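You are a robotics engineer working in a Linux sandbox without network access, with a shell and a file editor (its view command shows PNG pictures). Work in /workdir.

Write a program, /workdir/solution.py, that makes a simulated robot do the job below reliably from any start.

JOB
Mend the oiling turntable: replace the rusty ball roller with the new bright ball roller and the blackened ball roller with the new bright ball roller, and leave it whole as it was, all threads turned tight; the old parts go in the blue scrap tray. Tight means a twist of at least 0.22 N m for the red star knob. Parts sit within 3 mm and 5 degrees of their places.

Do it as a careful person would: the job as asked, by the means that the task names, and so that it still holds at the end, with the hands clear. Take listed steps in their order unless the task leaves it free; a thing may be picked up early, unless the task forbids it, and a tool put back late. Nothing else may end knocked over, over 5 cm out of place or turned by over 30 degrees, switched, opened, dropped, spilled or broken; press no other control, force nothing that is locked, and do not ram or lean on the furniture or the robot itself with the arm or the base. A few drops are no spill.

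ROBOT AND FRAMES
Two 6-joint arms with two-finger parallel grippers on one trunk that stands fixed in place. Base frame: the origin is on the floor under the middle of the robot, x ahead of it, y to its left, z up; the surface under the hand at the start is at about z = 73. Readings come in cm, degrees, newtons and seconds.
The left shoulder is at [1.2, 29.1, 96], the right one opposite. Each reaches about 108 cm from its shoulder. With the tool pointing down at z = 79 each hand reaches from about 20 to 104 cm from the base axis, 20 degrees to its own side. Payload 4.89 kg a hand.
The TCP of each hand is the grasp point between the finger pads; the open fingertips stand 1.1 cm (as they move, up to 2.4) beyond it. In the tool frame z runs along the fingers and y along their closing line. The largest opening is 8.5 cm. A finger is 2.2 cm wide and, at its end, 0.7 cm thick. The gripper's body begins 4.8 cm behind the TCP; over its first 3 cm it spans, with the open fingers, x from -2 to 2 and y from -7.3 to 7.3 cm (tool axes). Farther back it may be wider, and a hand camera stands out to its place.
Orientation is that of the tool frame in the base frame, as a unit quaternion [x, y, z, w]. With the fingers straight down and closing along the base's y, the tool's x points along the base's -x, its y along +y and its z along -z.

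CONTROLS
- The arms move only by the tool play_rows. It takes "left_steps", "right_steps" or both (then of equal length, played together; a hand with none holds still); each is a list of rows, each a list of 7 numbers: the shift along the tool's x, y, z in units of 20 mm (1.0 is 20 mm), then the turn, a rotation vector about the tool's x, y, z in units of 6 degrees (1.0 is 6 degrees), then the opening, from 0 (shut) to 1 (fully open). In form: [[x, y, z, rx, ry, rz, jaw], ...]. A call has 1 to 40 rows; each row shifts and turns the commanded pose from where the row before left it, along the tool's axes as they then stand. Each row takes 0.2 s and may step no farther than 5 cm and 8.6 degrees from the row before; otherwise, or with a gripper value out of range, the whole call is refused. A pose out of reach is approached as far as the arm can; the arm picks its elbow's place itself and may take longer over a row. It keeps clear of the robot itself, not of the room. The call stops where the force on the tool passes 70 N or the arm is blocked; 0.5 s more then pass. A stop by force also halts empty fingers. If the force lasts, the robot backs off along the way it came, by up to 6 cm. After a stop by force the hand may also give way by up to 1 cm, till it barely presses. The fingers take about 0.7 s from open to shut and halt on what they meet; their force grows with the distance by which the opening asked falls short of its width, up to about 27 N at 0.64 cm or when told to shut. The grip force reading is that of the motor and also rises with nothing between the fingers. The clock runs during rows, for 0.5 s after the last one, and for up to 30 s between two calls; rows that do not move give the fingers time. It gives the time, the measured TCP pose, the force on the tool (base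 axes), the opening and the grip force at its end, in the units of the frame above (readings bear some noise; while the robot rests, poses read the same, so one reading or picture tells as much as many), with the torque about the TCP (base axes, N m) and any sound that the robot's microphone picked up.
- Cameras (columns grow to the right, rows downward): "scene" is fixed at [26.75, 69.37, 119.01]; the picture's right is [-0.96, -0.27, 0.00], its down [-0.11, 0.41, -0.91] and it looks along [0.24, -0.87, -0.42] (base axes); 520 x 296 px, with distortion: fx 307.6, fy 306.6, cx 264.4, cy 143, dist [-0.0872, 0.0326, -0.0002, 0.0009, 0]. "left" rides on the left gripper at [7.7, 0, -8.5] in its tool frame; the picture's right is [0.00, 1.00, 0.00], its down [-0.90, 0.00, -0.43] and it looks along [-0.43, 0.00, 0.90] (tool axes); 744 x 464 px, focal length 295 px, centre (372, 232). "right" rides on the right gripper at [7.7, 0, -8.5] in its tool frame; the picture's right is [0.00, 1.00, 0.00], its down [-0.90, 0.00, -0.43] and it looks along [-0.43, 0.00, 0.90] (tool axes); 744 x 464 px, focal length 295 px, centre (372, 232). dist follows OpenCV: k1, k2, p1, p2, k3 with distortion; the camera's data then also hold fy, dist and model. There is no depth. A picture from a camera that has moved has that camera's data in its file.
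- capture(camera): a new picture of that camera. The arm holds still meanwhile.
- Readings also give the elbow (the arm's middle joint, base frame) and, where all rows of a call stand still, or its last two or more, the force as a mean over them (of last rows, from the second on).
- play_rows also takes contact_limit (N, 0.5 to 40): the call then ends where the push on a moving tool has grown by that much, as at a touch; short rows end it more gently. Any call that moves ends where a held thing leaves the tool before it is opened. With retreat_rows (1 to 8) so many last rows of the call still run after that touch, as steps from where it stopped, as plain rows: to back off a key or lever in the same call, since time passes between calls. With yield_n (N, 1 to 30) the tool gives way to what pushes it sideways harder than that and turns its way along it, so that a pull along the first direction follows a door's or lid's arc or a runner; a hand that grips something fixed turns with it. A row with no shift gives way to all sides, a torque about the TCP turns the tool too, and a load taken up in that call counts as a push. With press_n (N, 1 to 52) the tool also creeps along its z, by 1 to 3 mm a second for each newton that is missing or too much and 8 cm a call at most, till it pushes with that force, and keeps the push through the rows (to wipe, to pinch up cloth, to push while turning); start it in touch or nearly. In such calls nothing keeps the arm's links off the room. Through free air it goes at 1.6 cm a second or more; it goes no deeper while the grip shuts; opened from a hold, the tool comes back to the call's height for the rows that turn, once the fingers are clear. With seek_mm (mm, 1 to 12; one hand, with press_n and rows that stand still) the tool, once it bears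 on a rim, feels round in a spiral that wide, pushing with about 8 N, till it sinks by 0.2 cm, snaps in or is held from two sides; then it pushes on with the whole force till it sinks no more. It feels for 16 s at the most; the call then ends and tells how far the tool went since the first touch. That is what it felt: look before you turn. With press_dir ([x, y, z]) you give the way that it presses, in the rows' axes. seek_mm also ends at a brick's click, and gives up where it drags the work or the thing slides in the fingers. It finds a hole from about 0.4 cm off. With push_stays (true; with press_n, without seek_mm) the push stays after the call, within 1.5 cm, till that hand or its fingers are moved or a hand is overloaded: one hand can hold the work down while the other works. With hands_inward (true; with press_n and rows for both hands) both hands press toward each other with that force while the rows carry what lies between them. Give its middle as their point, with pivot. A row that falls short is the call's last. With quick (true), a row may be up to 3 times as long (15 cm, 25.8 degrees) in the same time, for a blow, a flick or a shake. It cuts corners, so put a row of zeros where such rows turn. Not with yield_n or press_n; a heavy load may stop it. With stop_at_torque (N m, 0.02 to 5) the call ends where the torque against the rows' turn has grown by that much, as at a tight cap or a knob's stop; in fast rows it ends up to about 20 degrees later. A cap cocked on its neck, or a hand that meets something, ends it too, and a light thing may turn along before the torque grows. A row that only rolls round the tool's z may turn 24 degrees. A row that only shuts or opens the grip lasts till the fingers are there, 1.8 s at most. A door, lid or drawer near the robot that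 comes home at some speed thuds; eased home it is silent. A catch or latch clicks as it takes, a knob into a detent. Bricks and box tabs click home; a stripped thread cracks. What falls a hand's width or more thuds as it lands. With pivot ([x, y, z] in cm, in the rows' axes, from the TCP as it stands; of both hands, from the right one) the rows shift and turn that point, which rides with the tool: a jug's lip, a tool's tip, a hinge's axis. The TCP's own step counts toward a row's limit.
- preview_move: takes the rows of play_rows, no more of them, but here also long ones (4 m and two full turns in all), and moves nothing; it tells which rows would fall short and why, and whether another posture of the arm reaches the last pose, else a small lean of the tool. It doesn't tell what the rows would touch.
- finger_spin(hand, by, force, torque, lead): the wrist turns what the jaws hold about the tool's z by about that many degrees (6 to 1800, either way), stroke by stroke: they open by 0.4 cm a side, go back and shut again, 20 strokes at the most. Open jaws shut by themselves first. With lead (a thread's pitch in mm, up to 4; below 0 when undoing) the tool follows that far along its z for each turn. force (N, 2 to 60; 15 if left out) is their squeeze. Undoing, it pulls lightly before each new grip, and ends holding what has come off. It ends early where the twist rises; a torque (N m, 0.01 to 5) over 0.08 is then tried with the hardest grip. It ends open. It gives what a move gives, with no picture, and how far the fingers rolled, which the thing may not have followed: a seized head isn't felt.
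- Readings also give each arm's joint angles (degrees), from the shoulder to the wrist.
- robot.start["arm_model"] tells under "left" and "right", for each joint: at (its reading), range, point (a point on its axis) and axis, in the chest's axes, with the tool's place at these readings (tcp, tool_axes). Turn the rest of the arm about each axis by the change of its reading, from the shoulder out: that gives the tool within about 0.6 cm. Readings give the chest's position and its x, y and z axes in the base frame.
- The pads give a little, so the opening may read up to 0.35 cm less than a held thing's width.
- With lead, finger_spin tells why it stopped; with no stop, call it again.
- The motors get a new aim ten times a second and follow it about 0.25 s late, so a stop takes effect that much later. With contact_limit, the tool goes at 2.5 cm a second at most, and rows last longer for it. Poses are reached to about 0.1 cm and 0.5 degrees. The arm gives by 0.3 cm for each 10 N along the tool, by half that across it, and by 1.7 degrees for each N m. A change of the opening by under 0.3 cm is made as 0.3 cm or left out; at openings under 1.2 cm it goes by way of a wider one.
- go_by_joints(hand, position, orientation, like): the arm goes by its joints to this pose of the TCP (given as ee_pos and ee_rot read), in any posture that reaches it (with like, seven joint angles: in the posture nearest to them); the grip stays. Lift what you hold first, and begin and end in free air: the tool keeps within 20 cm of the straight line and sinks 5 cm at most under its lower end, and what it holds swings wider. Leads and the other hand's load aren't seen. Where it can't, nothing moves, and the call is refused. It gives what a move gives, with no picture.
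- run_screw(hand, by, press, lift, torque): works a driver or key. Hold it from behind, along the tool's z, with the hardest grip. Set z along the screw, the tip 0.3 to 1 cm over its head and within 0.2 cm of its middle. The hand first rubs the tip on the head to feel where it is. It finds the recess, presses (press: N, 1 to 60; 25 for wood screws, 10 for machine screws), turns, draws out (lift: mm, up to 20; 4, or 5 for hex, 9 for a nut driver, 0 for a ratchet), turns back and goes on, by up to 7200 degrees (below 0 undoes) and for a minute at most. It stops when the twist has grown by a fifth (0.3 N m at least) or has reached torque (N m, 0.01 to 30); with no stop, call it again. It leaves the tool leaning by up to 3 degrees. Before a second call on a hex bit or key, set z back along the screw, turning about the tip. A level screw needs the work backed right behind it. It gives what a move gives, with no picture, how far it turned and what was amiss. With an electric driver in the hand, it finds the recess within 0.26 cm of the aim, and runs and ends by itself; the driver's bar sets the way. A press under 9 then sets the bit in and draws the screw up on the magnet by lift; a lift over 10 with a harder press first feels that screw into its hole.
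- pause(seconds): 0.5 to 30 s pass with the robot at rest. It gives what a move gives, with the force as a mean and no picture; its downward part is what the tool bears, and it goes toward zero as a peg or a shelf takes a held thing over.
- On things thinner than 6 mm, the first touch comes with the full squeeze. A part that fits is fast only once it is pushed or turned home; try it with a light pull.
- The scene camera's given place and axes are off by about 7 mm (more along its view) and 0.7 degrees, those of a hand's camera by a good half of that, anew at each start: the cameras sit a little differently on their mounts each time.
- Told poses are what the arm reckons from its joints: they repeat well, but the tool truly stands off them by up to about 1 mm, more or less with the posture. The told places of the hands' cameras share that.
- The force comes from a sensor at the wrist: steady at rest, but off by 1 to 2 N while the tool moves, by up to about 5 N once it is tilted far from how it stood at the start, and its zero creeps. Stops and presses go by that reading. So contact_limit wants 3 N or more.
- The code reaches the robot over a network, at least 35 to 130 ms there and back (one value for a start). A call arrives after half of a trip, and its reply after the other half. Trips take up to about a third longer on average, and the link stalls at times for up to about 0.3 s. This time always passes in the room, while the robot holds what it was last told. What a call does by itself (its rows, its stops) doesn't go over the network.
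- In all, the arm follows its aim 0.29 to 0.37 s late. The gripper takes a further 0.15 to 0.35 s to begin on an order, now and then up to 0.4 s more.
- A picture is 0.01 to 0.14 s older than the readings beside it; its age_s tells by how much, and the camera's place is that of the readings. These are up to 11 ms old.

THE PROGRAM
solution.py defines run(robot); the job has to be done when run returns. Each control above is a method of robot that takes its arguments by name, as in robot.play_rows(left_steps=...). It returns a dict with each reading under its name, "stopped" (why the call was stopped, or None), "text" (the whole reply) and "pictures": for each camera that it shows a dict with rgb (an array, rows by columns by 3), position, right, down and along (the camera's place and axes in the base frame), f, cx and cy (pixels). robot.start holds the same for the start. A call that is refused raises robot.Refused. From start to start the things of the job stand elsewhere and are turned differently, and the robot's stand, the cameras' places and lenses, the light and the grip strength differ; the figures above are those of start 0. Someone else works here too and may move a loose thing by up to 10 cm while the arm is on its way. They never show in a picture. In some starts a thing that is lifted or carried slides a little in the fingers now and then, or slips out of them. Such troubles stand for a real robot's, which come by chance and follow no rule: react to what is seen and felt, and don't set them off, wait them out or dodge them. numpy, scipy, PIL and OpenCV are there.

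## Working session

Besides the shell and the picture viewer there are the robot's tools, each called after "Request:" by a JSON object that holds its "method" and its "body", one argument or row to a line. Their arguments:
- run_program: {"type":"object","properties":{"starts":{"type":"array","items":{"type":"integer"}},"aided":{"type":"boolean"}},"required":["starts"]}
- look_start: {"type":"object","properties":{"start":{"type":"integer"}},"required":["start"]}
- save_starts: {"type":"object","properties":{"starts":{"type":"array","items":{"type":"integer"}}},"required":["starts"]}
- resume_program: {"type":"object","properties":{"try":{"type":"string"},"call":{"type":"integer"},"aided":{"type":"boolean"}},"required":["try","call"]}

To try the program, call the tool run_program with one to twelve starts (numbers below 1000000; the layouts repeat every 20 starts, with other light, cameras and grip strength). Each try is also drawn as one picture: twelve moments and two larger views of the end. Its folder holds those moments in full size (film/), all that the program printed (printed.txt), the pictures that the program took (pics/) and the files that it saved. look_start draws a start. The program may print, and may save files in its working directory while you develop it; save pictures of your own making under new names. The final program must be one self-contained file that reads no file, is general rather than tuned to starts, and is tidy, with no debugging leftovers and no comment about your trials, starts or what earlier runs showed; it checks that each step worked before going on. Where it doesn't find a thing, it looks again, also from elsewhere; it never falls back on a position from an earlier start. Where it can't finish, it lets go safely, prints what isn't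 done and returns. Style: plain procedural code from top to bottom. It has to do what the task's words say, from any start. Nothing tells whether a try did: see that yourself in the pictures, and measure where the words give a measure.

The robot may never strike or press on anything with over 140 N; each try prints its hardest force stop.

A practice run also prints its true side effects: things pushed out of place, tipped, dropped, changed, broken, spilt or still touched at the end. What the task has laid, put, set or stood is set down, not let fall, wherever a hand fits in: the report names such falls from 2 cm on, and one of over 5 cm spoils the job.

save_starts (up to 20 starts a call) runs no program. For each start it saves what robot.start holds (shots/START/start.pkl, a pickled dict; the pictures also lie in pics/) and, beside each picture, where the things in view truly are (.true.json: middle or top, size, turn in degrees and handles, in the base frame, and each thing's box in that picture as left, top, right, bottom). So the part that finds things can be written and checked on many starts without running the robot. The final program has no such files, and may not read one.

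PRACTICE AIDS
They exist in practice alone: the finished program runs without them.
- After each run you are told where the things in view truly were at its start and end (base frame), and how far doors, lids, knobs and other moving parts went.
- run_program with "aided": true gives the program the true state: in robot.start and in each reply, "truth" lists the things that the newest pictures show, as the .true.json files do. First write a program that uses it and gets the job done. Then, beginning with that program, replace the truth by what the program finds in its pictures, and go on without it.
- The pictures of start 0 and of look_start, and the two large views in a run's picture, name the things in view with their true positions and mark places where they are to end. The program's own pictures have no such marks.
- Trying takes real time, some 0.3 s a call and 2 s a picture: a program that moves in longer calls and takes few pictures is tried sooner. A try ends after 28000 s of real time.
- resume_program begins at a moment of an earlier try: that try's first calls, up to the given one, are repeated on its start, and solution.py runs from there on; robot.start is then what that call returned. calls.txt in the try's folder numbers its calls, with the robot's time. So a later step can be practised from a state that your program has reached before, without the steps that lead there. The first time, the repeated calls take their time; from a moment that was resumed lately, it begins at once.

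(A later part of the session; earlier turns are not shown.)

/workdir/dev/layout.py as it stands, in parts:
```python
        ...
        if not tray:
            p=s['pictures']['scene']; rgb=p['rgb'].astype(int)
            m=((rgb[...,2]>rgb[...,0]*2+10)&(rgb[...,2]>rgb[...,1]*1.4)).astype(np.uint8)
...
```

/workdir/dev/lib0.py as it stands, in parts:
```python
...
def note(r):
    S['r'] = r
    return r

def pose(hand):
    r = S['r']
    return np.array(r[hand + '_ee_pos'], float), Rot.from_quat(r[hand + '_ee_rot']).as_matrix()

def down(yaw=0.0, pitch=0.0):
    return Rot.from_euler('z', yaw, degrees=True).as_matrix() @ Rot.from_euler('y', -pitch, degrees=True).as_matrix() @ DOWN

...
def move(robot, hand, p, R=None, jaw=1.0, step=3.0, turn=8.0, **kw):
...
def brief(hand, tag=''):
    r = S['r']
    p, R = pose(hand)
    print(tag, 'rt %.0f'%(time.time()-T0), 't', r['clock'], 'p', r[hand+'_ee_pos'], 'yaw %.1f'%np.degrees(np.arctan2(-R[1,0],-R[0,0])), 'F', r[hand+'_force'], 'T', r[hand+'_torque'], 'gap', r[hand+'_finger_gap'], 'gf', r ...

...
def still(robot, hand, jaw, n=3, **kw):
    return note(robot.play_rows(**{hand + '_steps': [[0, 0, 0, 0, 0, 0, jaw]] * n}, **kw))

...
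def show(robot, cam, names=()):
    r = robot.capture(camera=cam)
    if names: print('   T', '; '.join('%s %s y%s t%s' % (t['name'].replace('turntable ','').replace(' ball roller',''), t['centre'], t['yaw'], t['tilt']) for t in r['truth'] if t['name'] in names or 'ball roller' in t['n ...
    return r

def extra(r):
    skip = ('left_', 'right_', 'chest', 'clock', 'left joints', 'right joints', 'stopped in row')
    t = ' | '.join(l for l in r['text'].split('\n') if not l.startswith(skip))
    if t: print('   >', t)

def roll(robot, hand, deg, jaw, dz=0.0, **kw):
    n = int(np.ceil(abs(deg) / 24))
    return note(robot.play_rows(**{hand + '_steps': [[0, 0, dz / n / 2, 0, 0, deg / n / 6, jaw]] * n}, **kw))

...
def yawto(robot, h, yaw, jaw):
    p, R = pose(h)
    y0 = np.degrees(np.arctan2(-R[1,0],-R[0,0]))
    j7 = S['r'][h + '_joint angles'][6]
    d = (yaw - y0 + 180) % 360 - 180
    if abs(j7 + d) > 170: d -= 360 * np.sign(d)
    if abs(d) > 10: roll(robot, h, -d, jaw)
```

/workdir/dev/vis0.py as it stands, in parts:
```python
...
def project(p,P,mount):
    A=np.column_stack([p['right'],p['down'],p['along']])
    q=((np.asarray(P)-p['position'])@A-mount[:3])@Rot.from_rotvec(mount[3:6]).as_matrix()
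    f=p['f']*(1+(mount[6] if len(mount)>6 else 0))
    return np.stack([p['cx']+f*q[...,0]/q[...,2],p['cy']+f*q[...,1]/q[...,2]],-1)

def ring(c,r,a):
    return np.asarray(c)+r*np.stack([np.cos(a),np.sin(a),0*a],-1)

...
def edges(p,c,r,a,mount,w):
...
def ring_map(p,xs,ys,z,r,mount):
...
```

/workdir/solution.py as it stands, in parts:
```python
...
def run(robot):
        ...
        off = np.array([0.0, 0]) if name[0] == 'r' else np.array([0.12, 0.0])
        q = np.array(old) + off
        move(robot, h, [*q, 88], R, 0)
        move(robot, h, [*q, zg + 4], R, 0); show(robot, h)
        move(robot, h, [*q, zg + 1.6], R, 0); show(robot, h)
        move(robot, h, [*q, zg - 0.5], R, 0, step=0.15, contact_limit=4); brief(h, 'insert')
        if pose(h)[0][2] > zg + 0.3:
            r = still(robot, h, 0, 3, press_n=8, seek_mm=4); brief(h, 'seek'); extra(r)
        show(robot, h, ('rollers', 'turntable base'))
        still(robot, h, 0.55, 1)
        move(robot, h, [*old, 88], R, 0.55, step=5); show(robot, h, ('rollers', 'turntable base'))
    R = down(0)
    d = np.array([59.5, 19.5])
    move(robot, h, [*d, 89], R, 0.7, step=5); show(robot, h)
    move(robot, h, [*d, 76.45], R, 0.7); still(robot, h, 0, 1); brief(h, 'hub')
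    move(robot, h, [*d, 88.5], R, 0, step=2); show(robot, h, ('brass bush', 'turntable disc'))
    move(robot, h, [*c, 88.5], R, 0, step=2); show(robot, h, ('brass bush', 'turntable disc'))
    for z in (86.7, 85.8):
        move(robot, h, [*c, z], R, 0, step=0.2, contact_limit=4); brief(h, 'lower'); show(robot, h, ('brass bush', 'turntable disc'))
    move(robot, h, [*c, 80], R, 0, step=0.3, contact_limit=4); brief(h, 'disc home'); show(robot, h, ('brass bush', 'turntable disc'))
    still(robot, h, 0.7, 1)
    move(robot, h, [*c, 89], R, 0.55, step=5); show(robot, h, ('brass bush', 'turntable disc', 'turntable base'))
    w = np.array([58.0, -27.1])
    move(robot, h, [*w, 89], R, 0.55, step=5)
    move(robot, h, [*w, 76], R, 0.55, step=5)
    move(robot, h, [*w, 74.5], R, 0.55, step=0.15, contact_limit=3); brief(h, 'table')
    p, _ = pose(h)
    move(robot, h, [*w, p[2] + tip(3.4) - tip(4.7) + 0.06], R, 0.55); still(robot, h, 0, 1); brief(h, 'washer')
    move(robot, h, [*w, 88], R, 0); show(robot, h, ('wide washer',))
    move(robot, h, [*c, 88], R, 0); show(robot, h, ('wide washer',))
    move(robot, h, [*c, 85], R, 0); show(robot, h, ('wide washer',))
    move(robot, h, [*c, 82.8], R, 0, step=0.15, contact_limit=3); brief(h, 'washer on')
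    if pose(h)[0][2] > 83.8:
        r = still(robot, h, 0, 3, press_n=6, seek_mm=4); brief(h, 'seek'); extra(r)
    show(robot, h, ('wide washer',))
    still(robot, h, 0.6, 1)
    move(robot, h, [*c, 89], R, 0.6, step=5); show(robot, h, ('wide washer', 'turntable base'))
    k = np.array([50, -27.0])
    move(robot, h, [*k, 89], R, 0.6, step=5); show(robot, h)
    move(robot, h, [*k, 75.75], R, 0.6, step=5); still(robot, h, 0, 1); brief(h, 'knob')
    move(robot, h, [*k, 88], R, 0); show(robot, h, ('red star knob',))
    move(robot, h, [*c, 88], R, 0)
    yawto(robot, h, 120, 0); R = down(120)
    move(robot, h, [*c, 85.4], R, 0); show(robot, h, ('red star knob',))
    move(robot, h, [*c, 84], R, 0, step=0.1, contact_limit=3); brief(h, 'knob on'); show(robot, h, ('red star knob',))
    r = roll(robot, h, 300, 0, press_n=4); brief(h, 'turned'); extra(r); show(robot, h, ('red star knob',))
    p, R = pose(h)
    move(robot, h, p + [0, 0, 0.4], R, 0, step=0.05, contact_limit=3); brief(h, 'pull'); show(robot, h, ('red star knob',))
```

View /workdir/dev/a.png

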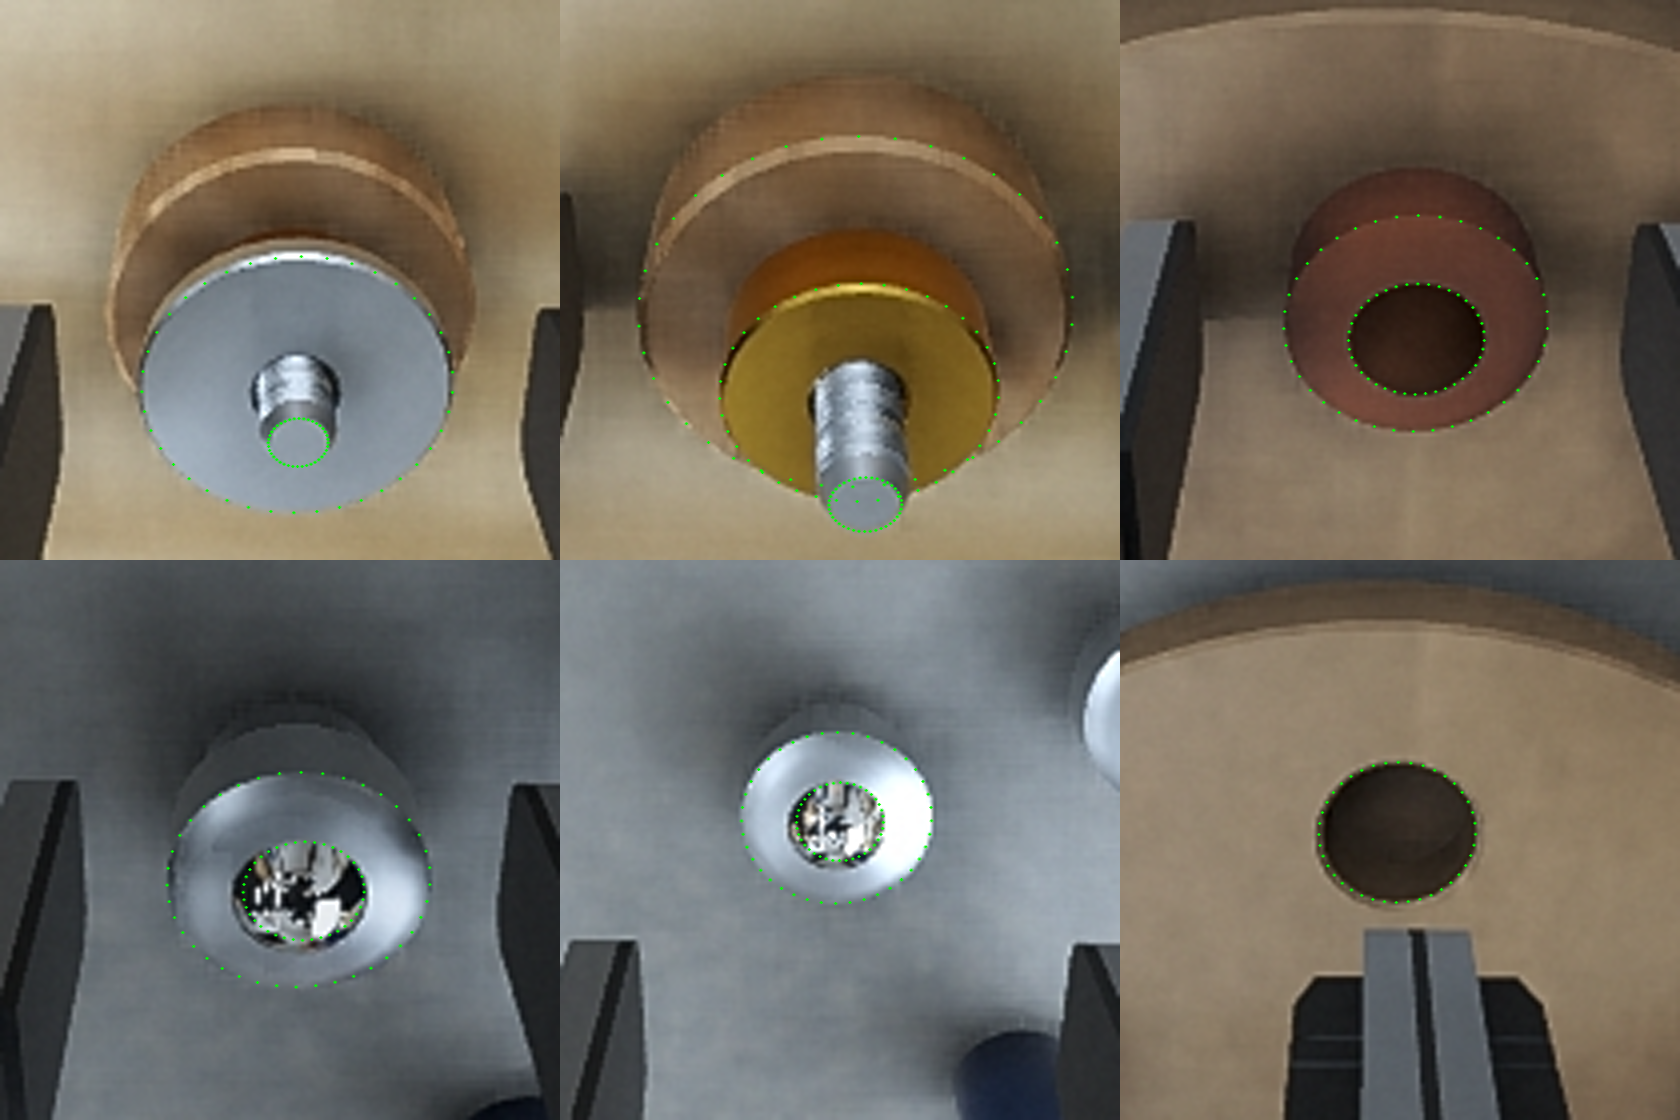

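```bash
cd /workdir; cat dev/lib0.py dev/vis0.py > solution.py; cat >> solution.py <<'E'

M=np.array([-.5354,.1704,-.2465,.0014,.0038,.0007])
def loc(robot, c, r, span=0.8):
    p = robot.capture(camera='left')['pictures']['left']
    xs=c[0]+np.arange(-span,span,.04); ys=c[1]+np.arange(-span,span,.04); m=ring_map(p,xs,ys,c[2],r,M); i,j=np.unravel_index(m.argmax(),m.shape)
    y=np.array([xs[i],ys[j]])
    for w in (2,1.25):
        e=edges(p,np.r_[y,c[2]],r,np.linspace(0,6.28,60),M,w)
        y=least_squares(lambda v:((project(p,ring(np.r_[v,c[2]],r,e[0]),M)-e[1])*e[2]).sum(1),y,loss='cauchy',f_scale=.3).x
    return y

def fine(robot, p, R, jaw, tol=0.03):
    for k in range(6):
        move(robot, 'left', p, R, jaw)
        e = pose('left')[0] - p
        if np.hypot(*e[:2]) < tol: break
    print('  fine', k, e.round(2))

def run(robot):
    note(robot.start)
    h = 'left'
    R = down(0)
    for ax, seq in ((1, [.5] + [.03]*5 + [-.03]*7 + [.1, 0, 0, -.1, 0]), (0, [.5] + [.03]*4 + [-.03]*6 + [.1, 0, -.1])):
        out = []
        for s in seq:
            p0 = pose(h)[0]
            row = [0, 0, 0, 0, 0, 0, 1.0]; row[ax] = s / 2 * (1 if ax else -1)
            note(robot.play_rows(left_steps=[row]))
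            out.append('%.2f:%s' % (s, (pose(h)[0] - p0).round(2)))
        print(ax, ' '.join(out))
    c = np.array([53.84, -9.41])
    d = np.array([59.53, 19.5])
    move(robot, h, [*c, 89], R, 0.7, step=5)
    move(robot, h, [*d, 89], R, 0.7, step=5)
    move(robot, h, [*d, 76.45], R, 0.7); still(robot, h, 0, 1); brief(h, 'hub')
    move(robot, h, [*d, 88.0], R, 0, step=2)
    move(robot, h, [*c, 87.6], R, 0, step=2)
    p = pose(h)[0]
    off = loc(robot, p + [0, 0, 0.05], .45) - p[:2]; print('bush off', off)
    for e in ((0.2, 0), (0.15, 0), (0, 0.15), (0.1, 0), (0, -0.1), (0, 0)):
        q = c - off + e
        fine(robot, np.r_[q, 87.6], R, 0)
        move(robot, h, [*q, 86.5], R, 0, step=0.3); brief(h, 'lower %s %s' % (e, (pose(h)[0][:2] + off - c).round(2))); show(robot, h, ('brass bush', 'turntable disc'))
        if e != (0, 0): move(robot, h, [*q, 87.6], R, 0)
    move(robot, h, [*q, 80], R, 0, step=0.4, contact_limit=3); brief(h, 'disc home'); show(robot, h, ('brass bush', 'turntable disc'))
    still(robot, h, 0.7, 1)
    move(robot, h, [*c, 89], R, 0.55, step=5); show(robot, h, ('brass bush', 'turntable disc', 'turntable base'))
    c = loc(robot, [*c, 82.2], .305); print('stud', c)
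    w = np.array([58.02, -27.1])
    move(robot, h, [*w, 89], R, 0.55, step=5)
    move(robot, h, [*w, 75.4], R, 0.55, step=5); still(robot, h, 0, 1); brief(h, 'washer')
    move(robot, h, [*w, 88], R, 0)
    move(robot, h, [*c, 88], R, 0)
    p = pose(h)[0]; off = loc(robot, p + [0, 0, -2.0], 1.68) - p[:2]; print('washer off', off)
    fine(robot, np.r_[c - off, 85], R, 0)
    move(robot, h, [*(c - off), 82.8], R, 0, step=0.15, contact_limit=3); brief(h, 'washer on')
    still(robot, h, 0.6, 1)
    move(robot, h, [*c, 89], R, 0.6, step=5); show(robot, h, ('wide washer', 'turntable base'))
    k = np.array([49.96, -27.1])
    move(robot, h, [*k, 89], R, 0.6, step=5)
    move(robot, h, [*k, 75.75], R, 0.6, step=5); still(robot, h, 0, 1); brief(h, 'knob')
    move(robot, h, [*k, 88], R, 0)
    move(robot, h, [*c, 88], R, 0)
    yawto(robot, h, 125, 0); R = down(125)
    p = pose(h)[0]; off = loc(robot, p + [0, 0, -0.65], .43) - p[:2]; print('knob off', off)
    fine(robot, np.r_[c - off, 85.4], R, 0)
    move(robot, h, [*(c - off), 84], R, 0, step=0.1, contact_limit=3); brief(h, 'knob on'); show(robot, h, ('red star knob',))
    for _ in range(3):
        r = roll(robot, h, 108, 0, press_n=4); brief(h, 'turned'); extra(r)
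    p, R = pose(h)
    move(robot, h, p + [0, 0, 0.4], R, 0, step=0.05, contact_limit=3); brief(h, 'pull'); show(robot, h, ('red star knob',))
    move(robot, h, p + [0, 0, 0.08], R, 0.6)
    for k in range(4):
        roll(robot, h, -324, 0.6)
        still(robot, h, 0.0, 1)
        r = roll(robot, h, 324, 0.0, dz=0.125 * 324 / 360, stop_at_torque=0.12); brief(h, 'rolled')
        still(robot, h, 0.6, 1)
    show(robot, h, ('red star knob', 'turntable base', 'turntable disc'))
    roll(robot, h, -200, 0.6)
    r = note(robot.finger_spin(hand=h, by=1080, lead=1.25, torque=0.3)); brief(h, 'spin'); extra(r)
    show(robot, h, ('red star knob', 'turntable base', 'turntable disc'))
E
```

```text
(no output)
```

Request:
{"method": "resume_program", "body": {
  "try": "006_start0",
  "call": 108,
  "aided": true
}}

```text
start 0: the program ran to its end; ended at 416 s after 140 calls; force stops 0; side effects: none; picture: runs/008_start0/film.png
truly, at the start (base frame, cm): turntable base middle [53.8, -9.4, 77.6], turned -92.0 degrees; bright ball roller middle [35.0, -33.1, 74.4], turned -126.0 degrees; bright ball roller middle [41.5, -23.1, 74.4], turned 75.0 degrees; turntable disc middle [53.8, -9.4, 80.8], turned -92.0 degrees; brass bush middle [53.8, -9.4, 78.3], turned -92.0 degrees; wide washer middle [53.8, -9.4, 81.1], turned -92.0 degrees; red star knob middle [53.8, -9.4, 82.4], turned -92.0 degrees; turn scrap top [38.9, 15.9, 73.4], turned -61.0 degrees; yellow duster middle [57.0, -46.4, 75.8], its own corners [[54.4, -43.5, 73.9], [57.6, -54.3, 73.7], [56.2, -43.4, 78.1], [58.3, -37.4, 76.5]], 18% lying open; wax brush middle [38.5, -39.5, 78.3], turned -90.0 degrees; finishing box leaflet middle [79.4, -54.5, 86.3], turned -90.0 degrees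; red stain bottle middle [38.5, -46.7, 77.0], turned -90.0 degrees; blue scrap tray middle [38.9, 15.9, 74.5], turned -61.0 degrees; pale drawer middle [33.5, -5.0, 77.4], turned -83.0 degrees; finishing box middle [56.0, -55.5, 75.0], turned -90.0 degrees; turntable leaflet middle [80.6, -9.2, 86.3], turned -94.0 degrees
truly, at the end (base frame, cm): turntable base middle [53.7, -9.3, 77.6], turned -101.0 degrees; bright ball roller middle [35.0, -33.1, 74.4], turned -126.0 degrees; bright ball roller middle [50.5, -15.3, 75.9], turned -101.0 degrees; bright ball roller middle [41.5, -23.1, 74.4], turned 75.0 degrees; bright ball roller middle [52.9, -2.6, 75.9], turned -100.0 degrees; turntable disc middle [53.7, -9.3, 80.8], turned -100.0 degrees; brass bush middle [53.7, -9.3, 78.3], turned -102.0 degrees; wide washer middle [58.1, -26.3, 73.2], turned -94.0 degrees; red star knob middle [53.7, -9.3, 82.4], turned 46.0 degrees; turn scrap top [38.9, 15.9, 73.4], turned -61.0 degrees; pale drawer middle [33.5, -5.0, 77.4], turned -83.0 degrees; spare roller holder middle [34.9, -21.0, 73.9], turned -93.0 degrees; turntable leaflet middle [80.6, -9.2, 86.3], turned -94.0 degrees; blue scrap tray middle [38.9, 15.9, 74.5], turned -61.0 degrees; wax brush middle [38.5, -39.5, 78.3], turned -90.0 degrees; orange wax stick middle [38.5, -68.3, 76.8], turned -90.0 degrees
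er rt 162 t 276.8 p [57.97, -27.01, 75.79] yaw -0.3 F [0.1, -0.2, 0.5] T [-0.06, -0.05, 0.02] gap 0.0 gf 15.0 J7 43.9 stopped in row 1: the held thing left the tool; the commanded pose is now the measured one
washer off [0.5405869  0.17604929]
  fine 1 [0.   0.03 0.04]
washer on rt 173 t 284.8 p [53.31, -9.55, 84.56] yaw -0.0 F [-0.3, -0.1, 0.6] T [-0.01, -0.04, 0.01] gap 0.0 gf 14.6 J7 36.3 stopped in row 6: 's line, as far along as the tool got
   T base [53.8, -9.4, 77.6] y-92.0 t0; wide washer [58.1, -26.3, 73.2] y-94.0 t0
knob rt 187 t 292.9 p [50.08, -27.16, 75.81] yaw 0.0 F [-0.3, 0.1, 0.1] T [-0.06, -0.06, 0.03] gap 3.96 gf 26.8 J7 48.1 
knob off [ 0.09668383 -0.12055012]
  fine 5 [-0.05 -0.01  0.02]
knob on rt 210 t 306.7 p [53.77, -9.27, 85.01] yaw 125.0 F [3.0, 1.2, -0.8] T [0.01, -0.1, 0.03] gap 3.96 gf 26.6 J7 161.1 stopped in row 6: 's line, as far along as the tool got
   T red star knob [53.8, -9.4, 83.3] y65.0 t1
turned rt 218 t 308.6 p [53.85, -9.29, 84.86] yaw 17.4 F [5.2, 0.5, 3.1] T [0.04, -0.1, 0.07] gap 3.96 gf 26.8 J7 53.4 
turned rt 222 t 310.5 p [53.77, -9.44, 84.83] yaw -90.6 F [2.6, -1.4, 2.8] T [-0.01, 0.03, 0.05] gap 3.96 gf 27.1 J7 -54.6 
turned rt 227 t 312.6 p [53.69, -9.31, 84.8] yaw 161.2 F [-0.3, 1.6, 3.4] T [0.04, -0.04, 0.07] gap 3.96 gf 26.7 J7 -162.8 
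pull rt 232 t 315.2 p [53.69, -9.31, 84.8] yaw 161.1 F [0.0, -0.2, -3.4] T [-0.02, -0.05, 0.04] gap 3.96 gf 27.1 J7 -162.8 
   T red star knob [53.8, -9.3, 83.0] y101.0 t0
rolled rt 252 t 325.6 p [53.72, -9.32, 84.92] yaw 161.1 F [-0.1, 0.2, 2.6] T [-0.03, -0.01, 0.04] gap 3.96 gf 26.3 J7 -162.9 
rolled rt 274 t 336.6 p [53.73, -9.32, 84.81] yaw 161.1 F [0.2, -0.4, 2.8] T [0.17, -0.05, 0.05] gap 3.96 gf 26.4 J7 -162.9 
rolled rt 296 t 348.3 p [53.74, -9.35, 84.65] yaw 161.1 F [-0.3, 0.1, 2.2] T [0.1, -0.07, 0.06] gap 3.96 gf 26.2 J7 -162.9 
rolled rt 317 t 359.8 p [53.75, -9.34, 84.49] yaw 161.4 F [-0.1, 0.6, -0.2] T [-0.04, -0.07, 0.04] gap 3.96 gf 26.4 J7 -162.6 
   T base [53.8, -9.3, 77.6] y-93.0 t0; disc [53.7, -9.4, 80.8] y-92.0 t0; red star knob [53.8, -9.3, 82.6] y-115.0 t0
spin rt 405 t 415.6 p [53.77, -9.34, 84.35] yaw -25.9 F [-0.4, 0.3, -0.3] T [-0.05, -0.05, 0.02] gap 5.85 gf 0.0 J7 10.0 the twist at the wrist rose to the torque asked for
   > fingers rolled: 551.0 | strokes: 6 | stopped: the twist at the wrist rose to the torque asked for
   T base [53.7, -9.3, 77.6] y-101.0 t0; disc [53.7, -9.3, 80.8] y-100.0 t0; red star knob [53.7, -9.3, 82.4] y46.0 t0
```

```bash
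cd /workdir; D=$(ls -d runs/* | tail -1); echo $D; head -c -2000 $D/printed.txt | cut -c1-700; tail -3 $D/calls.txt
```

```text
runs/008_start0
1 0.50:[0.08 0.48 0.02] 0.03:[-0.01  0.   -0.02] 0.03:[0.01 0.   0.  ] 0.03:[-0.02  0.1   0.02] 0.03:[ 0.    0.   -0.01] 0.03:[0. 0. 0.] -0.03:[0. 0. 0.] -0.03:[0. 0. 0.] -0.03:[0. 0. 0.] -0.03:[ 0.02 -0.11 -0.02] -0.03:[0.01 0.   0.  ] -0.03:[0. 0. 0.] -0.03:[0. 0. 0.] 0.10:[0. 0. 0.] 0.00:[0. 0. 0.] 0.00:[0. 0. 0.] -0.10:[0. 0. 0.] 0.00:[0. 0. 0.]
0 0.50:[ 0.46 -0.07  0.02] 0.03:[0.01 0.   0.01] 0.03:[ 0.09  0.04 -0.03] 0.03:[ 0.   -0.01  0.  ] 0.03:[0. 0. 0.] -0.03:[-0.01  0.    0.  ] -0.03:[0.01 0.   0.  ] -0.03:[0. 0. 0.] -0.03:[-0.12 -0.04  0.01] -0.03:[0. 0. 0.] -0.03:[0. 0. 0.] 0.10:[0. 0. 0.] 0.00:[0. 0. 0.] -0.10:[0. 0. 0.]
hub rt 42 t 218.7 p [59.5, 19.53, 76.41] yaw -0.1 F [-0.2, 0.1, -0.3] T [-0.02, -0.09, -0.03] gap 4.41 gf 27.0 J7 9.4 
bush off [ 0.0833479  -0.07198936]
  fine 3 [ 0.   -0.    0.01]
lower (0.2, 0) [ 0.21 -0.  ] rt 70 t 230.1 p [53.97, -9.34, 86.52] yaw 0.5 F [-0.4, 0.1, -2.7] T [-0.03, -0.07, 0.02] gap 4.41 gf 27.2 J7 36.3 
   T disc [54.0, -9.3, 86.6] y-92.0 t0; brass bush [54.1, -9.3, 84.8] y-92.0 t0
  fine 5 [-0.06 -0.04  0.  ]
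lower (0.15, 0) [0.1  0.04] rt 91 t 238.7 p [53.86, -9.3, 86.49] yaw -0.1 F [-0.5, 0.2, -3.4] T [-0.08, -0.03, 0.01] gap 4.41 gf 26.6 J7 35.8 
   T disc [53.9, -9.3, 86.6] y-92.0 t0; brass bush [53.9, -9.3, 84.0] y-92.0 t1
  fine 5 [-0.06  0.01  0.  ]
lower (0, 0.15) [-0.03  0.13] rt 109 t 247.3 p [53.73, -9.21, 86.55] yaw -0.1 F [-0.2, 0.5, -2.6] T [-0.07, -0.03, 0.01] gap 4.41 gf 26.4 J7 35.9 
   T disc [53.7, -9.2, 86.6] y-92.0 t1; brass bush [53.8, -9.1, 84.8] y-93.0 t2
  fine 1 [-0.02  0.01  0.  ]
lower (0.1, 0) [ 0.07 -0.  ] rt 118 t 252.0 p [53.83, -9.34, 86.52] yaw -0.1 F [-0.6, 0.2, -3.4] T [-0.09, -0.05, 0.03] gap 4.41 gf 26.8 J7 36.0 
   T disc [53.8, -9.3, 86.6] y-92.0 t1; brass bush [53.8, -9.3, 84.0] y-93.0 t0
  fine 5 [-0.07  0.05 -0.01]
lower (0, -0.1) [ 0.   -0.05] rt 135 t 260.6 p [53.76, -9.39, 86.52] yaw 0.3 F [-0.3, 0.1, -3.6] T [-0.05, -0.05, 0.05] gap 4.41 gf 26.9 J7 36.5 
   T disc [53.8, -9.4, 86.6] y-92.0 t1; brass bush [53.8, -9.4, 84.0] y-93.0 t1
  fine 0 [0.02 0.02 0.03]
lower (0, 0) [-0.08 -0.  ] rt 142 t 264.3 p [53.68, -9.34, 86.51] yaw 0.3 F [-0.1, -0.1, -3.5] T [-0.04, -0.08, 0.03] gap 4.41 gf 26.6 J7 36.4 
   T disc [53.7, -9.3, 86.6] y-92.0 t1; brass bush [53.7, -9.3, 84.0] y-93.0 t2
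disc home rt 151 t 268.5 p [53.76, -9.38, 80.79] yaw -0.1 F [-0.5, 0.1, -2.2] T [-0.06, -0.07, 0.04] gap 4.41 gf 27.0 J7 35.9 stopped in row 17: 's line, as far along as the tool go
   T disc [53.8, -9.4, 80.9] y-92.0 t0; brass bush [53.8, -9.4, 78.3] y-93.0 t0
   T base [53.8, -9.4, 77.6] y-92.0 t0; disc [53.8, -9.4, 80.8] y-92.0 t0; brass bush [53.8, -9.4, 78.3] y-93.0 t0
stud [53.85572536 -9.42237228]
washer rt 162 t 276.8 p [57.97, -27.01, 75.79] yaw -0.3 F [0.1, -0.2, 0.5] T [-0.06, -0.05, 0.02] gap 0.0 gf 15.0 J7 43.9 stopped in row 1: the held thing left the tool; the commanded pose is now the measured one
washer off [0.5405869  0.17604929]
  fine 1 [0.   0.03 0.04]
washer on rt 173 t 284.8 p [53.31, -9.55, 84.56] yaw -0.0 F [-0.3, -0.1, 0.6] T [-0.01, -0.04, 0.01] gap 0.0 gf 14.6 J7 36.3 stopped in row 6: 's line, as far along as the tool got
   T base [53.8, -9.4, 77.6] y-92.0 t0; wide wash
246 363.9 s play_rows
247 415.6 s finger_spin
248 415.7 s capture
```

```bash
cd /workdir; awk '$2>266 && $2<282' runs/008_start0/calls.txt; python3 - <<'E'
s=open('solution.py').read()
s=s[:s.index('def run(robot)')]
s+='''
def run(robot):
    note(robot.start)
    h = 'left'
    R = down(0)
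    brief(h, 'resumed'); show(robot, h, ('wide washer',))
    w = np.array([58.02, -27.1])
    for z in (84, 80, 77):
        move(robot, h, [*w, z], R, 0.55, step=5); brief(h, 'down'); show(robot, h, ('wide washer',))
    w = loc(robot, [*w, 73.4], 1.68, 2); print(w)
    move(robot, h, [*w, 75.4], R, 0.55, step=5); brief(h, 'down'); show(robot, h, ('wide washer',))
    still(robot, h, 0, 1); brief(h, 'washer'); show(robot, h, ('wide washer',))
    c = np.array([53.855, -9.42])
    move(robot, h, [*w, 88], R, 0)
    move(robot, h, [*c, 88], R, 0)
    p = pose(h)[0]; off = loc(robot, p + [0, 0, -2.0], 1.68) - p[:2]; print('washer off', off)
    fine(robot, np.r_[c - off, 85], R, 0, 0.06)
    move(robot, h, [*(c - off), 82.8], R, 0, step=0.15, contact_limit=3); brief(h, 'washer on')
    still(robot, h, 0.6, 1)
    move(robot, h, [*c, 89], R, 0.6, step=5); show(robot, h, ('wide washer', 'turntable base'))
    k = np.array([49.96, -27.1])
    move(robot, h, [*k, 89], R, 0.6, step=5)
    move(robot, h, [*k, 75.75], R, 0.6, step=5); still(robot, h, 0, 1); brief(h, 'knob')
    move(robot, h, [*k, 88], R, 0)
    move(robot, h, [*c, 88], R, 0)
    yawto(robot, h, 125, 0); R = down(125)
    p = pose(h)[0]; off = loc(robot, p + [0, 0, -0.65], .43) - p[:2]; print('knob off', off)
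    fine(robot, np.r_[c - off, 85.4], R, 0, 0.06)
    move(robot, h, [*(c - off), 84], R, 0, step=0.1, contact_limit=3); brief(h, 'knob on')
    r = roll(robot, h, 324, 0, press_n=4, pivot=[*map(float, R.T @ np.r_[off, 0])]); brief(h, 'turned'); extra(r)
    for k in range(6):
        still(robot, h, 0.6, 1)
        roll(robot, h, -324, 0.6)
        still(robot, h, 0.0, 1)
        if k == 5: break
        r = roll(robot, h, 324, 0.0, dz=0.125 * 324 / 360, stop_at_torque=0.12); brief(h, 'rolled')
    show(robot, h, ('red star knob', 'turntable base', 'turntable disc'))
    r = note(robot.play_rows(left_steps=[[0, 0, 0, 0, 0, 0, 0]] * 4, press_n=15, push_stays=True)); brief(h, 'pressed')
    r = note(robot.play_rows(left_steps=[[0, 0, 0, 0, 0, 1.3, 0]] * 40, press_n=15, stop_at_torque=0.1, push_stays=True)); brief(h, 'seat'); extra(r)
    show(robot, h, ('red star knob', 'turntable base', 'turntable disc'))
    for k in range(12):
        r = note(robot.play_rows(left_steps=[[0, 0, 0, 0, 0, 0.25, 0]] * 2 + [[0] * 7] * 2, press_n=15, push_stays=True)); brief(h, 'tw')
        if abs(r['left_torque'][2]) > 0.42: break
    show(robot, h, ('red star knob', 'turntable base', 'turntable disc'))
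    for k in range(10):
        r = note(robot.play_rows(left_steps=[[0, 0, 0, 0, 0, -0.25, 0]] * 2 + [[0] * 7] * 2, press_n=15, push_stays=True)); print(r['left_torque'][2], end=' ')
    show(robot, h, ('red star knob', 'turntable base', 'turntable disc'))
'''
open('solution.py','w').write(s)
E
```

```text
190 268.5 s play_rows
191 268.6 s capture
192 269.9 s play_rows
193 271.1 s play_rows
194 271.2 s capture
195 271.3 s capture
196 273.4 s play_rows
197 274.8 s play_rows
198 276.8 s play_rows
199 278.6 s play_rows
200 280.8 s play_rows
201 280.9 s capture
```

Request:
{"method": "resume_program", "body": {
  "try": "008_start0",
  "call": 196,
  "aided": true
}}

```text
start 0: the program ran to its end; ended at 419 s after 82 calls; force stops 0; side effects: turn nut is still touched; picture: runs/009_start0/film.png
truly, at the start (base frame, cm): turntable base middle [53.8, -9.4, 77.6], turned -92.0 degrees; bright ball roller middle [35.0, -33.1, 74.4], turned -126.0 degrees; bright ball roller middle [41.5, -23.1, 74.4], turned 75.0 degrees; turntable disc middle [53.8, -9.4, 80.8], turned -92.0 degrees; brass bush middle [53.8, -9.4, 78.3], turned -92.0 degrees; wide washer middle [53.8, -9.4, 81.1], turned -92.0 degrees; red star knob middle [53.8, -9.4, 82.4], turned -92.0 degrees; turn scrap top [38.9, 15.9, 73.4], turned -61.0 degrees; yellow duster middle [57.0, -46.4, 75.8], its own corners [[54.4, -43.5, 73.9], [57.6, -54.3, 73.7], [56.2, -43.4, 78.1], [58.3, -37.4, 76.5]], 18% lying open; wax brush middle [38.5, -39.5, 78.3], turned -90.0 degrees; finishing box leaflet middle [79.4, -54.5, 86.3], turned -90.0 degrees; red stain bottle middle [38.5, -46.7, 77.0], turned -90.0 degrees; blue scrap tray middle [38.9, 15.9, 74.5], turned -61.0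 degrees; pale drawer middle [33.5, -5.0, 77.4], turned -83.0 degrees; finishing box middle [56.0, -55.5, 75.0], turned -90.0 degrees; turntable leaflet middle [80.6, -9.2, 86.3], turned -94.0 degrees
truly, at the end (base frame, cm): turntable base middle [53.9, -9.4, 77.6], turned -92.0 degrees; bright ball roller middle [35.0, -33.1, 74.4], turned -126.0 degrees; bright ball roller middle [51.5, -15.7, 75.9], turned -92.0 degrees; bright ball roller middle [41.5, -23.1, 74.4], turned 75.0 degrees; turntable disc middle [53.9, -9.4, 80.8], turned -92.0 degrees; brass bush middle [53.9, -9.4, 78.3], turned -93.0 degrees; wide washer middle [53.9, -9.4, 81.1], turned -93.0 degrees; red star knob middle [53.9, -9.4, 82.4], turned 73.0 degrees; turn scrap top [38.9, 15.9, 73.4], turned -61.0 degrees; pale drawer middle [33.5, -5.0, 77.4], turned -83.0 degrees; spare roller holder middle [34.9, -21.0, 73.9], turned -93.0 degrees; turntable leaflet middle [80.6, -9.2, 86.3], turned -94.0 degrees; blue scrap tray middle [38.9, 15.9, 74.5], turned -61.0 degrees; wax brush middle [38.5, -39.5, 78.3], turned -90.0 degrees; orange wax stick middle [38.5, -68.3, 76.8], turned -90.0 degrees; yellow oil bottle middle [38.5, -61.1, 77.8], turned -90.0 degrees
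1, -0.05, 0.06] gap 3.96 gf 27.2 J7 -162.9 
rolled rt 348 t 368.5 p [53.84, -9.34, 83.92] yaw 161.2 F [-3.0, -0.4, 2.6] T [-0.07, -0.07, 0.07] gap 3.96 gf 27.0 J7 -162.8 
   T base [53.9, -9.3, 77.6] y-92.0 t0; disc [53.9, -9.4, 80.8] y-92.0 t0; red star knob [53.9, -9.3, 82.5] y-80.0 t0
pressed rt 363 t 376.5 p [53.86, -9.32, 83.87] yaw 125.2 F [-4.6, 3.1, 14.7] T [-0.06, 0.02, 0.06] gap 3.96 gf 26.9 J7 161.0 
seat rt 383 t 383.2 p [53.88, -9.37, 83.79] yaw -94.9 F [-0.9, 0.2, 0.7] T [-0.14, -0.05, -0.11] gap 3.96 gf 27.0 J7 -59.0 stopped in row 29: the torque grew by the amount asked; the commanded pose is now the measured one
   T base [53.9, -9.3, 77.6] y-92.0 t0; disc [53.9, -9.4, 80.8] y-92.0 t0; red star knob [53.9, -9.3, 82.4] y60.0 t0
tw rt 388 t 384.9 p [53.88, -9.38, 83.76] yaw -97.2 F [-4.1, 3.3, 14.9] T [-0.05, 0.01, 0.15] gap 3.96 gf 27.1 J7 -61.4 
tw rt 391 t 386.5 p [53.88, -9.37, 83.76] yaw -99.9 F [-3.4, 2.6, 14.5] T [0.02, 0.12, 0.16] gap 3.96 gf 27.0 J7 -64.0 
tw rt 395 t 388.1 p [53.88, -9.37, 83.76] yaw -103.1 F [-3.5, 2.6, 14.3] T [0.0, 0.07, 0.19] gap 3.96 gf 27.0 J7 -67.2 
tw rt 398 t 389.6 p [53.88, -9.37, 83.76] yaw -106.0 F [-3.7, 2.4, 14.8] T [0.05, 0.09, 0.25] gap 3.96 gf 27.1 J7 -70.2 
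tw rt 401 t 391.2 p [53.88, -9.37, 83.76] yaw -108.7 F [-5.1, 3.0, 16.2] T [0.06, -0.02, 0.28] gap 3.96 gf 26.5 J7 -72.8 
tw rt 404 t 392.8 p [53.85, -9.38, 83.7] yaw -111.8 F [-3.2, 2.4, 14.6] T [-0.01, 0.17, 0.32] gap 3.96 gf 26.4 J7 -75.9 
tw rt 407 t 394.4 p [53.85, -9.4, 83.61] yaw -114.7 F [-3.9, 3.3, 15.0] T [-0.05, 0.05, 0.32] gap 3.96 gf 26.6 J7 -78.7 
tw rt 410 t 396.0 p [53.83, -9.42, 83.56] yaw -118.0 F [-6.2, 2.4, 14.5] T [-0.07, 0.04, 0.29] gap 3.96 gf 26.9 J7 -82.0 
tw rt 414 t 397.7 p [53.83, -9.41, 83.46] yaw -120.9 F [-6.2, 2.2, 15.0] T [0.01, 0.09, 0.26] gap 3.96 gf 26.9 J7 -85.0 
tw rt 417 t 399.3 p [53.83, -9.41, 83.38] yaw -124.1 F [-6.2, 2.1, 14.2] T [-0.02, 0.04, 0.23] gap 3.96 gf 26.9 J7 -88.0 
tw rt 421 t 400.9 p [53.83, -9.43, 83.3] yaw -127.0 F [-5.9, 1.9, 15.3] T [-0.05, 0.06, 0.17] gap 3.93 gf 27.0 J7 -91.1 
tw rt 424 t 402.4 p [53.86, -9.41, 83.22] yaw -130.3 F [-5.7, 2.4, 15.4] T [-0.05, 0.02, 0.12] gap 3.87 gf 26.8 J7 -94.3 
   T base [53.9, -9.4, 77.6] y-92.0 t0; disc [53.9, -9.4, 80.8] y-92.0 t0; red star knob [53.9, -9.4, 82.4] y43.0 t0
-0.23 -0.18 -0.14 -0.1 -0.1 -0.05 -0.05 -0.05 -0.03 -0.06    T base [53.9, -9.4, 77.6] y-92.0 t0; disc [53.9, -9.4, 80.8] y-92.0 t0; red star knob [53.9, -9.4, 82.4] y73.0 t0
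```

```bash
cd /workdir; D=$(ls -d runs/* | tail -1); echo $D; head -c -1950 $D/printed.txt | cut -c1-200; tail -3 $D/calls.txt
```

```text
runs/009_start0
resumed rt 163 t 273.4 p [58.2, -27.13, 89.06] yaw 0.2 F [-0.4, 0.5, -0.4] T [-0.09, -0.06, 0.02] gap 4.65 gf 0.0 J7 44.2 
   T wide washer [58.0, -27.1, 73.2] y-93.0 t0
down rt 165 t 274.7 p [58.01, -27.1, 84.0] yaw -0.2 F [-0.3, 0.3, 0.0] T [-0.06, -0.06, 0.04] gap 4.65 gf 0.1 J7 43.9 
   T wide washer [58.0, -27.1, 73.2] y-93.0 t0
down rt 168 t 275.8 p [58.0, -27.12, 80.04] yaw 0.2 F [-0.5, -0.2, -0.1] T [0.0, -0.09, 0.04] gap 4.65 gf 0.1 J7 44.4 
   T wide washer [58.0, -27.1, 73.2] y-93.0 t0
down rt 170 t 276.9 p [57.99, -27.08, 76.95] yaw 0.2 F [-0.1, 0.5, 0.1] T [-0.08, -0.02, 0.03] gap 4.65 gf 0.0 J7 44.2 
   T wide washer [58.0, -27.1, 73.2] y-93.0 t0
[ 57.9732163  -27.12402885]
down rt 174 t 278.1 p [58.0, -27.1, 75.47] yaw -0.3 F [-0.3, 0.1, -0.2] T [-0.04, -0.05, 0.01] gap 4.65 gf 0.0 J7 43.9 
   T wide washer [58.0, -27.1, 73.2] y-93.0 t0
washer rt 177 t 279.5 p [58.0, -27.12, 75.4] yaw -0.3 F [-0.4, 0.1, 0.2] T [-0.04, -0.06, 0.02] gap 3.39 gf 26.7 J7 43.9 
   T wide washer [58.0, -27.1, 73.2] y-93.0 t0
washer off [-0.03006878 -0.04277993]
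  fine 0 [ 0.01 -0.01  0.03]
washer on rt 197 t 288.4 p [53.91, -9.37, 83.36] yaw 0.2 F [0.0, 0.3, 0.8] T [-0.06, -0.03, 0.03] gap 3.39 gf 26.4 J7 36.3 stopped in row 13: 's line, as far along as the tool go
   T base [53.8, -9.4, 77.6] y-92.0 t0; wide washer [53.9, -9.4, 81.1] y-93.0 t0
knob rt 208 t 296.2 p [50.06, -27.05, 75.77] yaw 0.1 F [-0.4, 0.1, -0.3] T [-0.06, -0.05, 0.02] gap 3.96 gf 26.9 J7 48.2 
knob off [-0.02270162 -0.07025306]
  fine 1 [ 0.03  0.03 -0.06]
knob on rt 229 t 306.3 p [53.87, -9.32, 84.83] yaw 125.1 F [-1.3, -0.3, 0.2] T [-0.05, -0.07, -0.01] gap 3.96 gf 26.7 J7 161.0 stopped in row 7: 's line, as far along as the tool got
turned rt 242 t 310.3 p [53.85, -9.33, 84.7] yaw 161.2 F [0.7, -2.9, 3.6] T [0.08, -0.02, 0.05] gap 3.96 gf 26.3 J7 -162.9 
rolled rt 265 t 320.8 p [53.83, -9.32, 84.45] yaw 161.2 F [-1.9, -3.2, -0.5] T [-0.05, -0.07, 0.06] gap 3.96 gf 27.2 J7 -162.9 
rolled rt 288 t 333.6 p [53.85, -9.34, 84.35] yaw 161.0 F [-0.4, -0.5, 2.3] T [0.03, -0.09, 0.07] gap 3.96 gf 26.3 J7 -163.0 
rolled rt 308 t 345.7 p [53.81, -9.32, 84.14] yaw 161.2 F [-2.9, -0.4, -0.3] T [-0.08, -0.08, 0.07] gap 3.96 gf 26.0 J7 -162.9 
rolled rt 328 t 357.1 p [53.86, -9.34, 84.03] yaw 161.2 F [0.4, -2.8, 1.5] T [-0.01, -0.05, 0.06] gap 3.96 gf 27.2 J7 -162.9 
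rolled rt 348 t 368.5 p [53.84, -9.34, 83.92] yaw 161.2 F [-3.0, -0.4, 2.6] T [-0.07, -0.07, 0.07] gap 3.96 gf 27.0 J7 -162.8 
   T base [53.9, -9.3, 77.6] y-92.0 t0; disc [53.9, -9.4, 80.8] y-92.0 t0; red star knob [53.9, -9.3, 82.5] y-80.0 t0
pressed rt 363 t 376.5 p [53.86, -9.32, 83.87] yaw 125.2 F [-4.6, 3.1, 14.7] T [-0.06, 0.02, 0.06] gap 3.96 gf 26.9 J7 161.0 
seat rt 383 t 383.2 p [53.88, -9.37, 83.79] yaw -94.9 F [-0.9, 0.2, 0.7] T [-0.14, -0.05, -0.11] gap 3.96 gf 27.0 J7 -59.0 stopped in r
276 416.8 s play_rows
277 418.4 s play_rows
278 418.5 s capture
```

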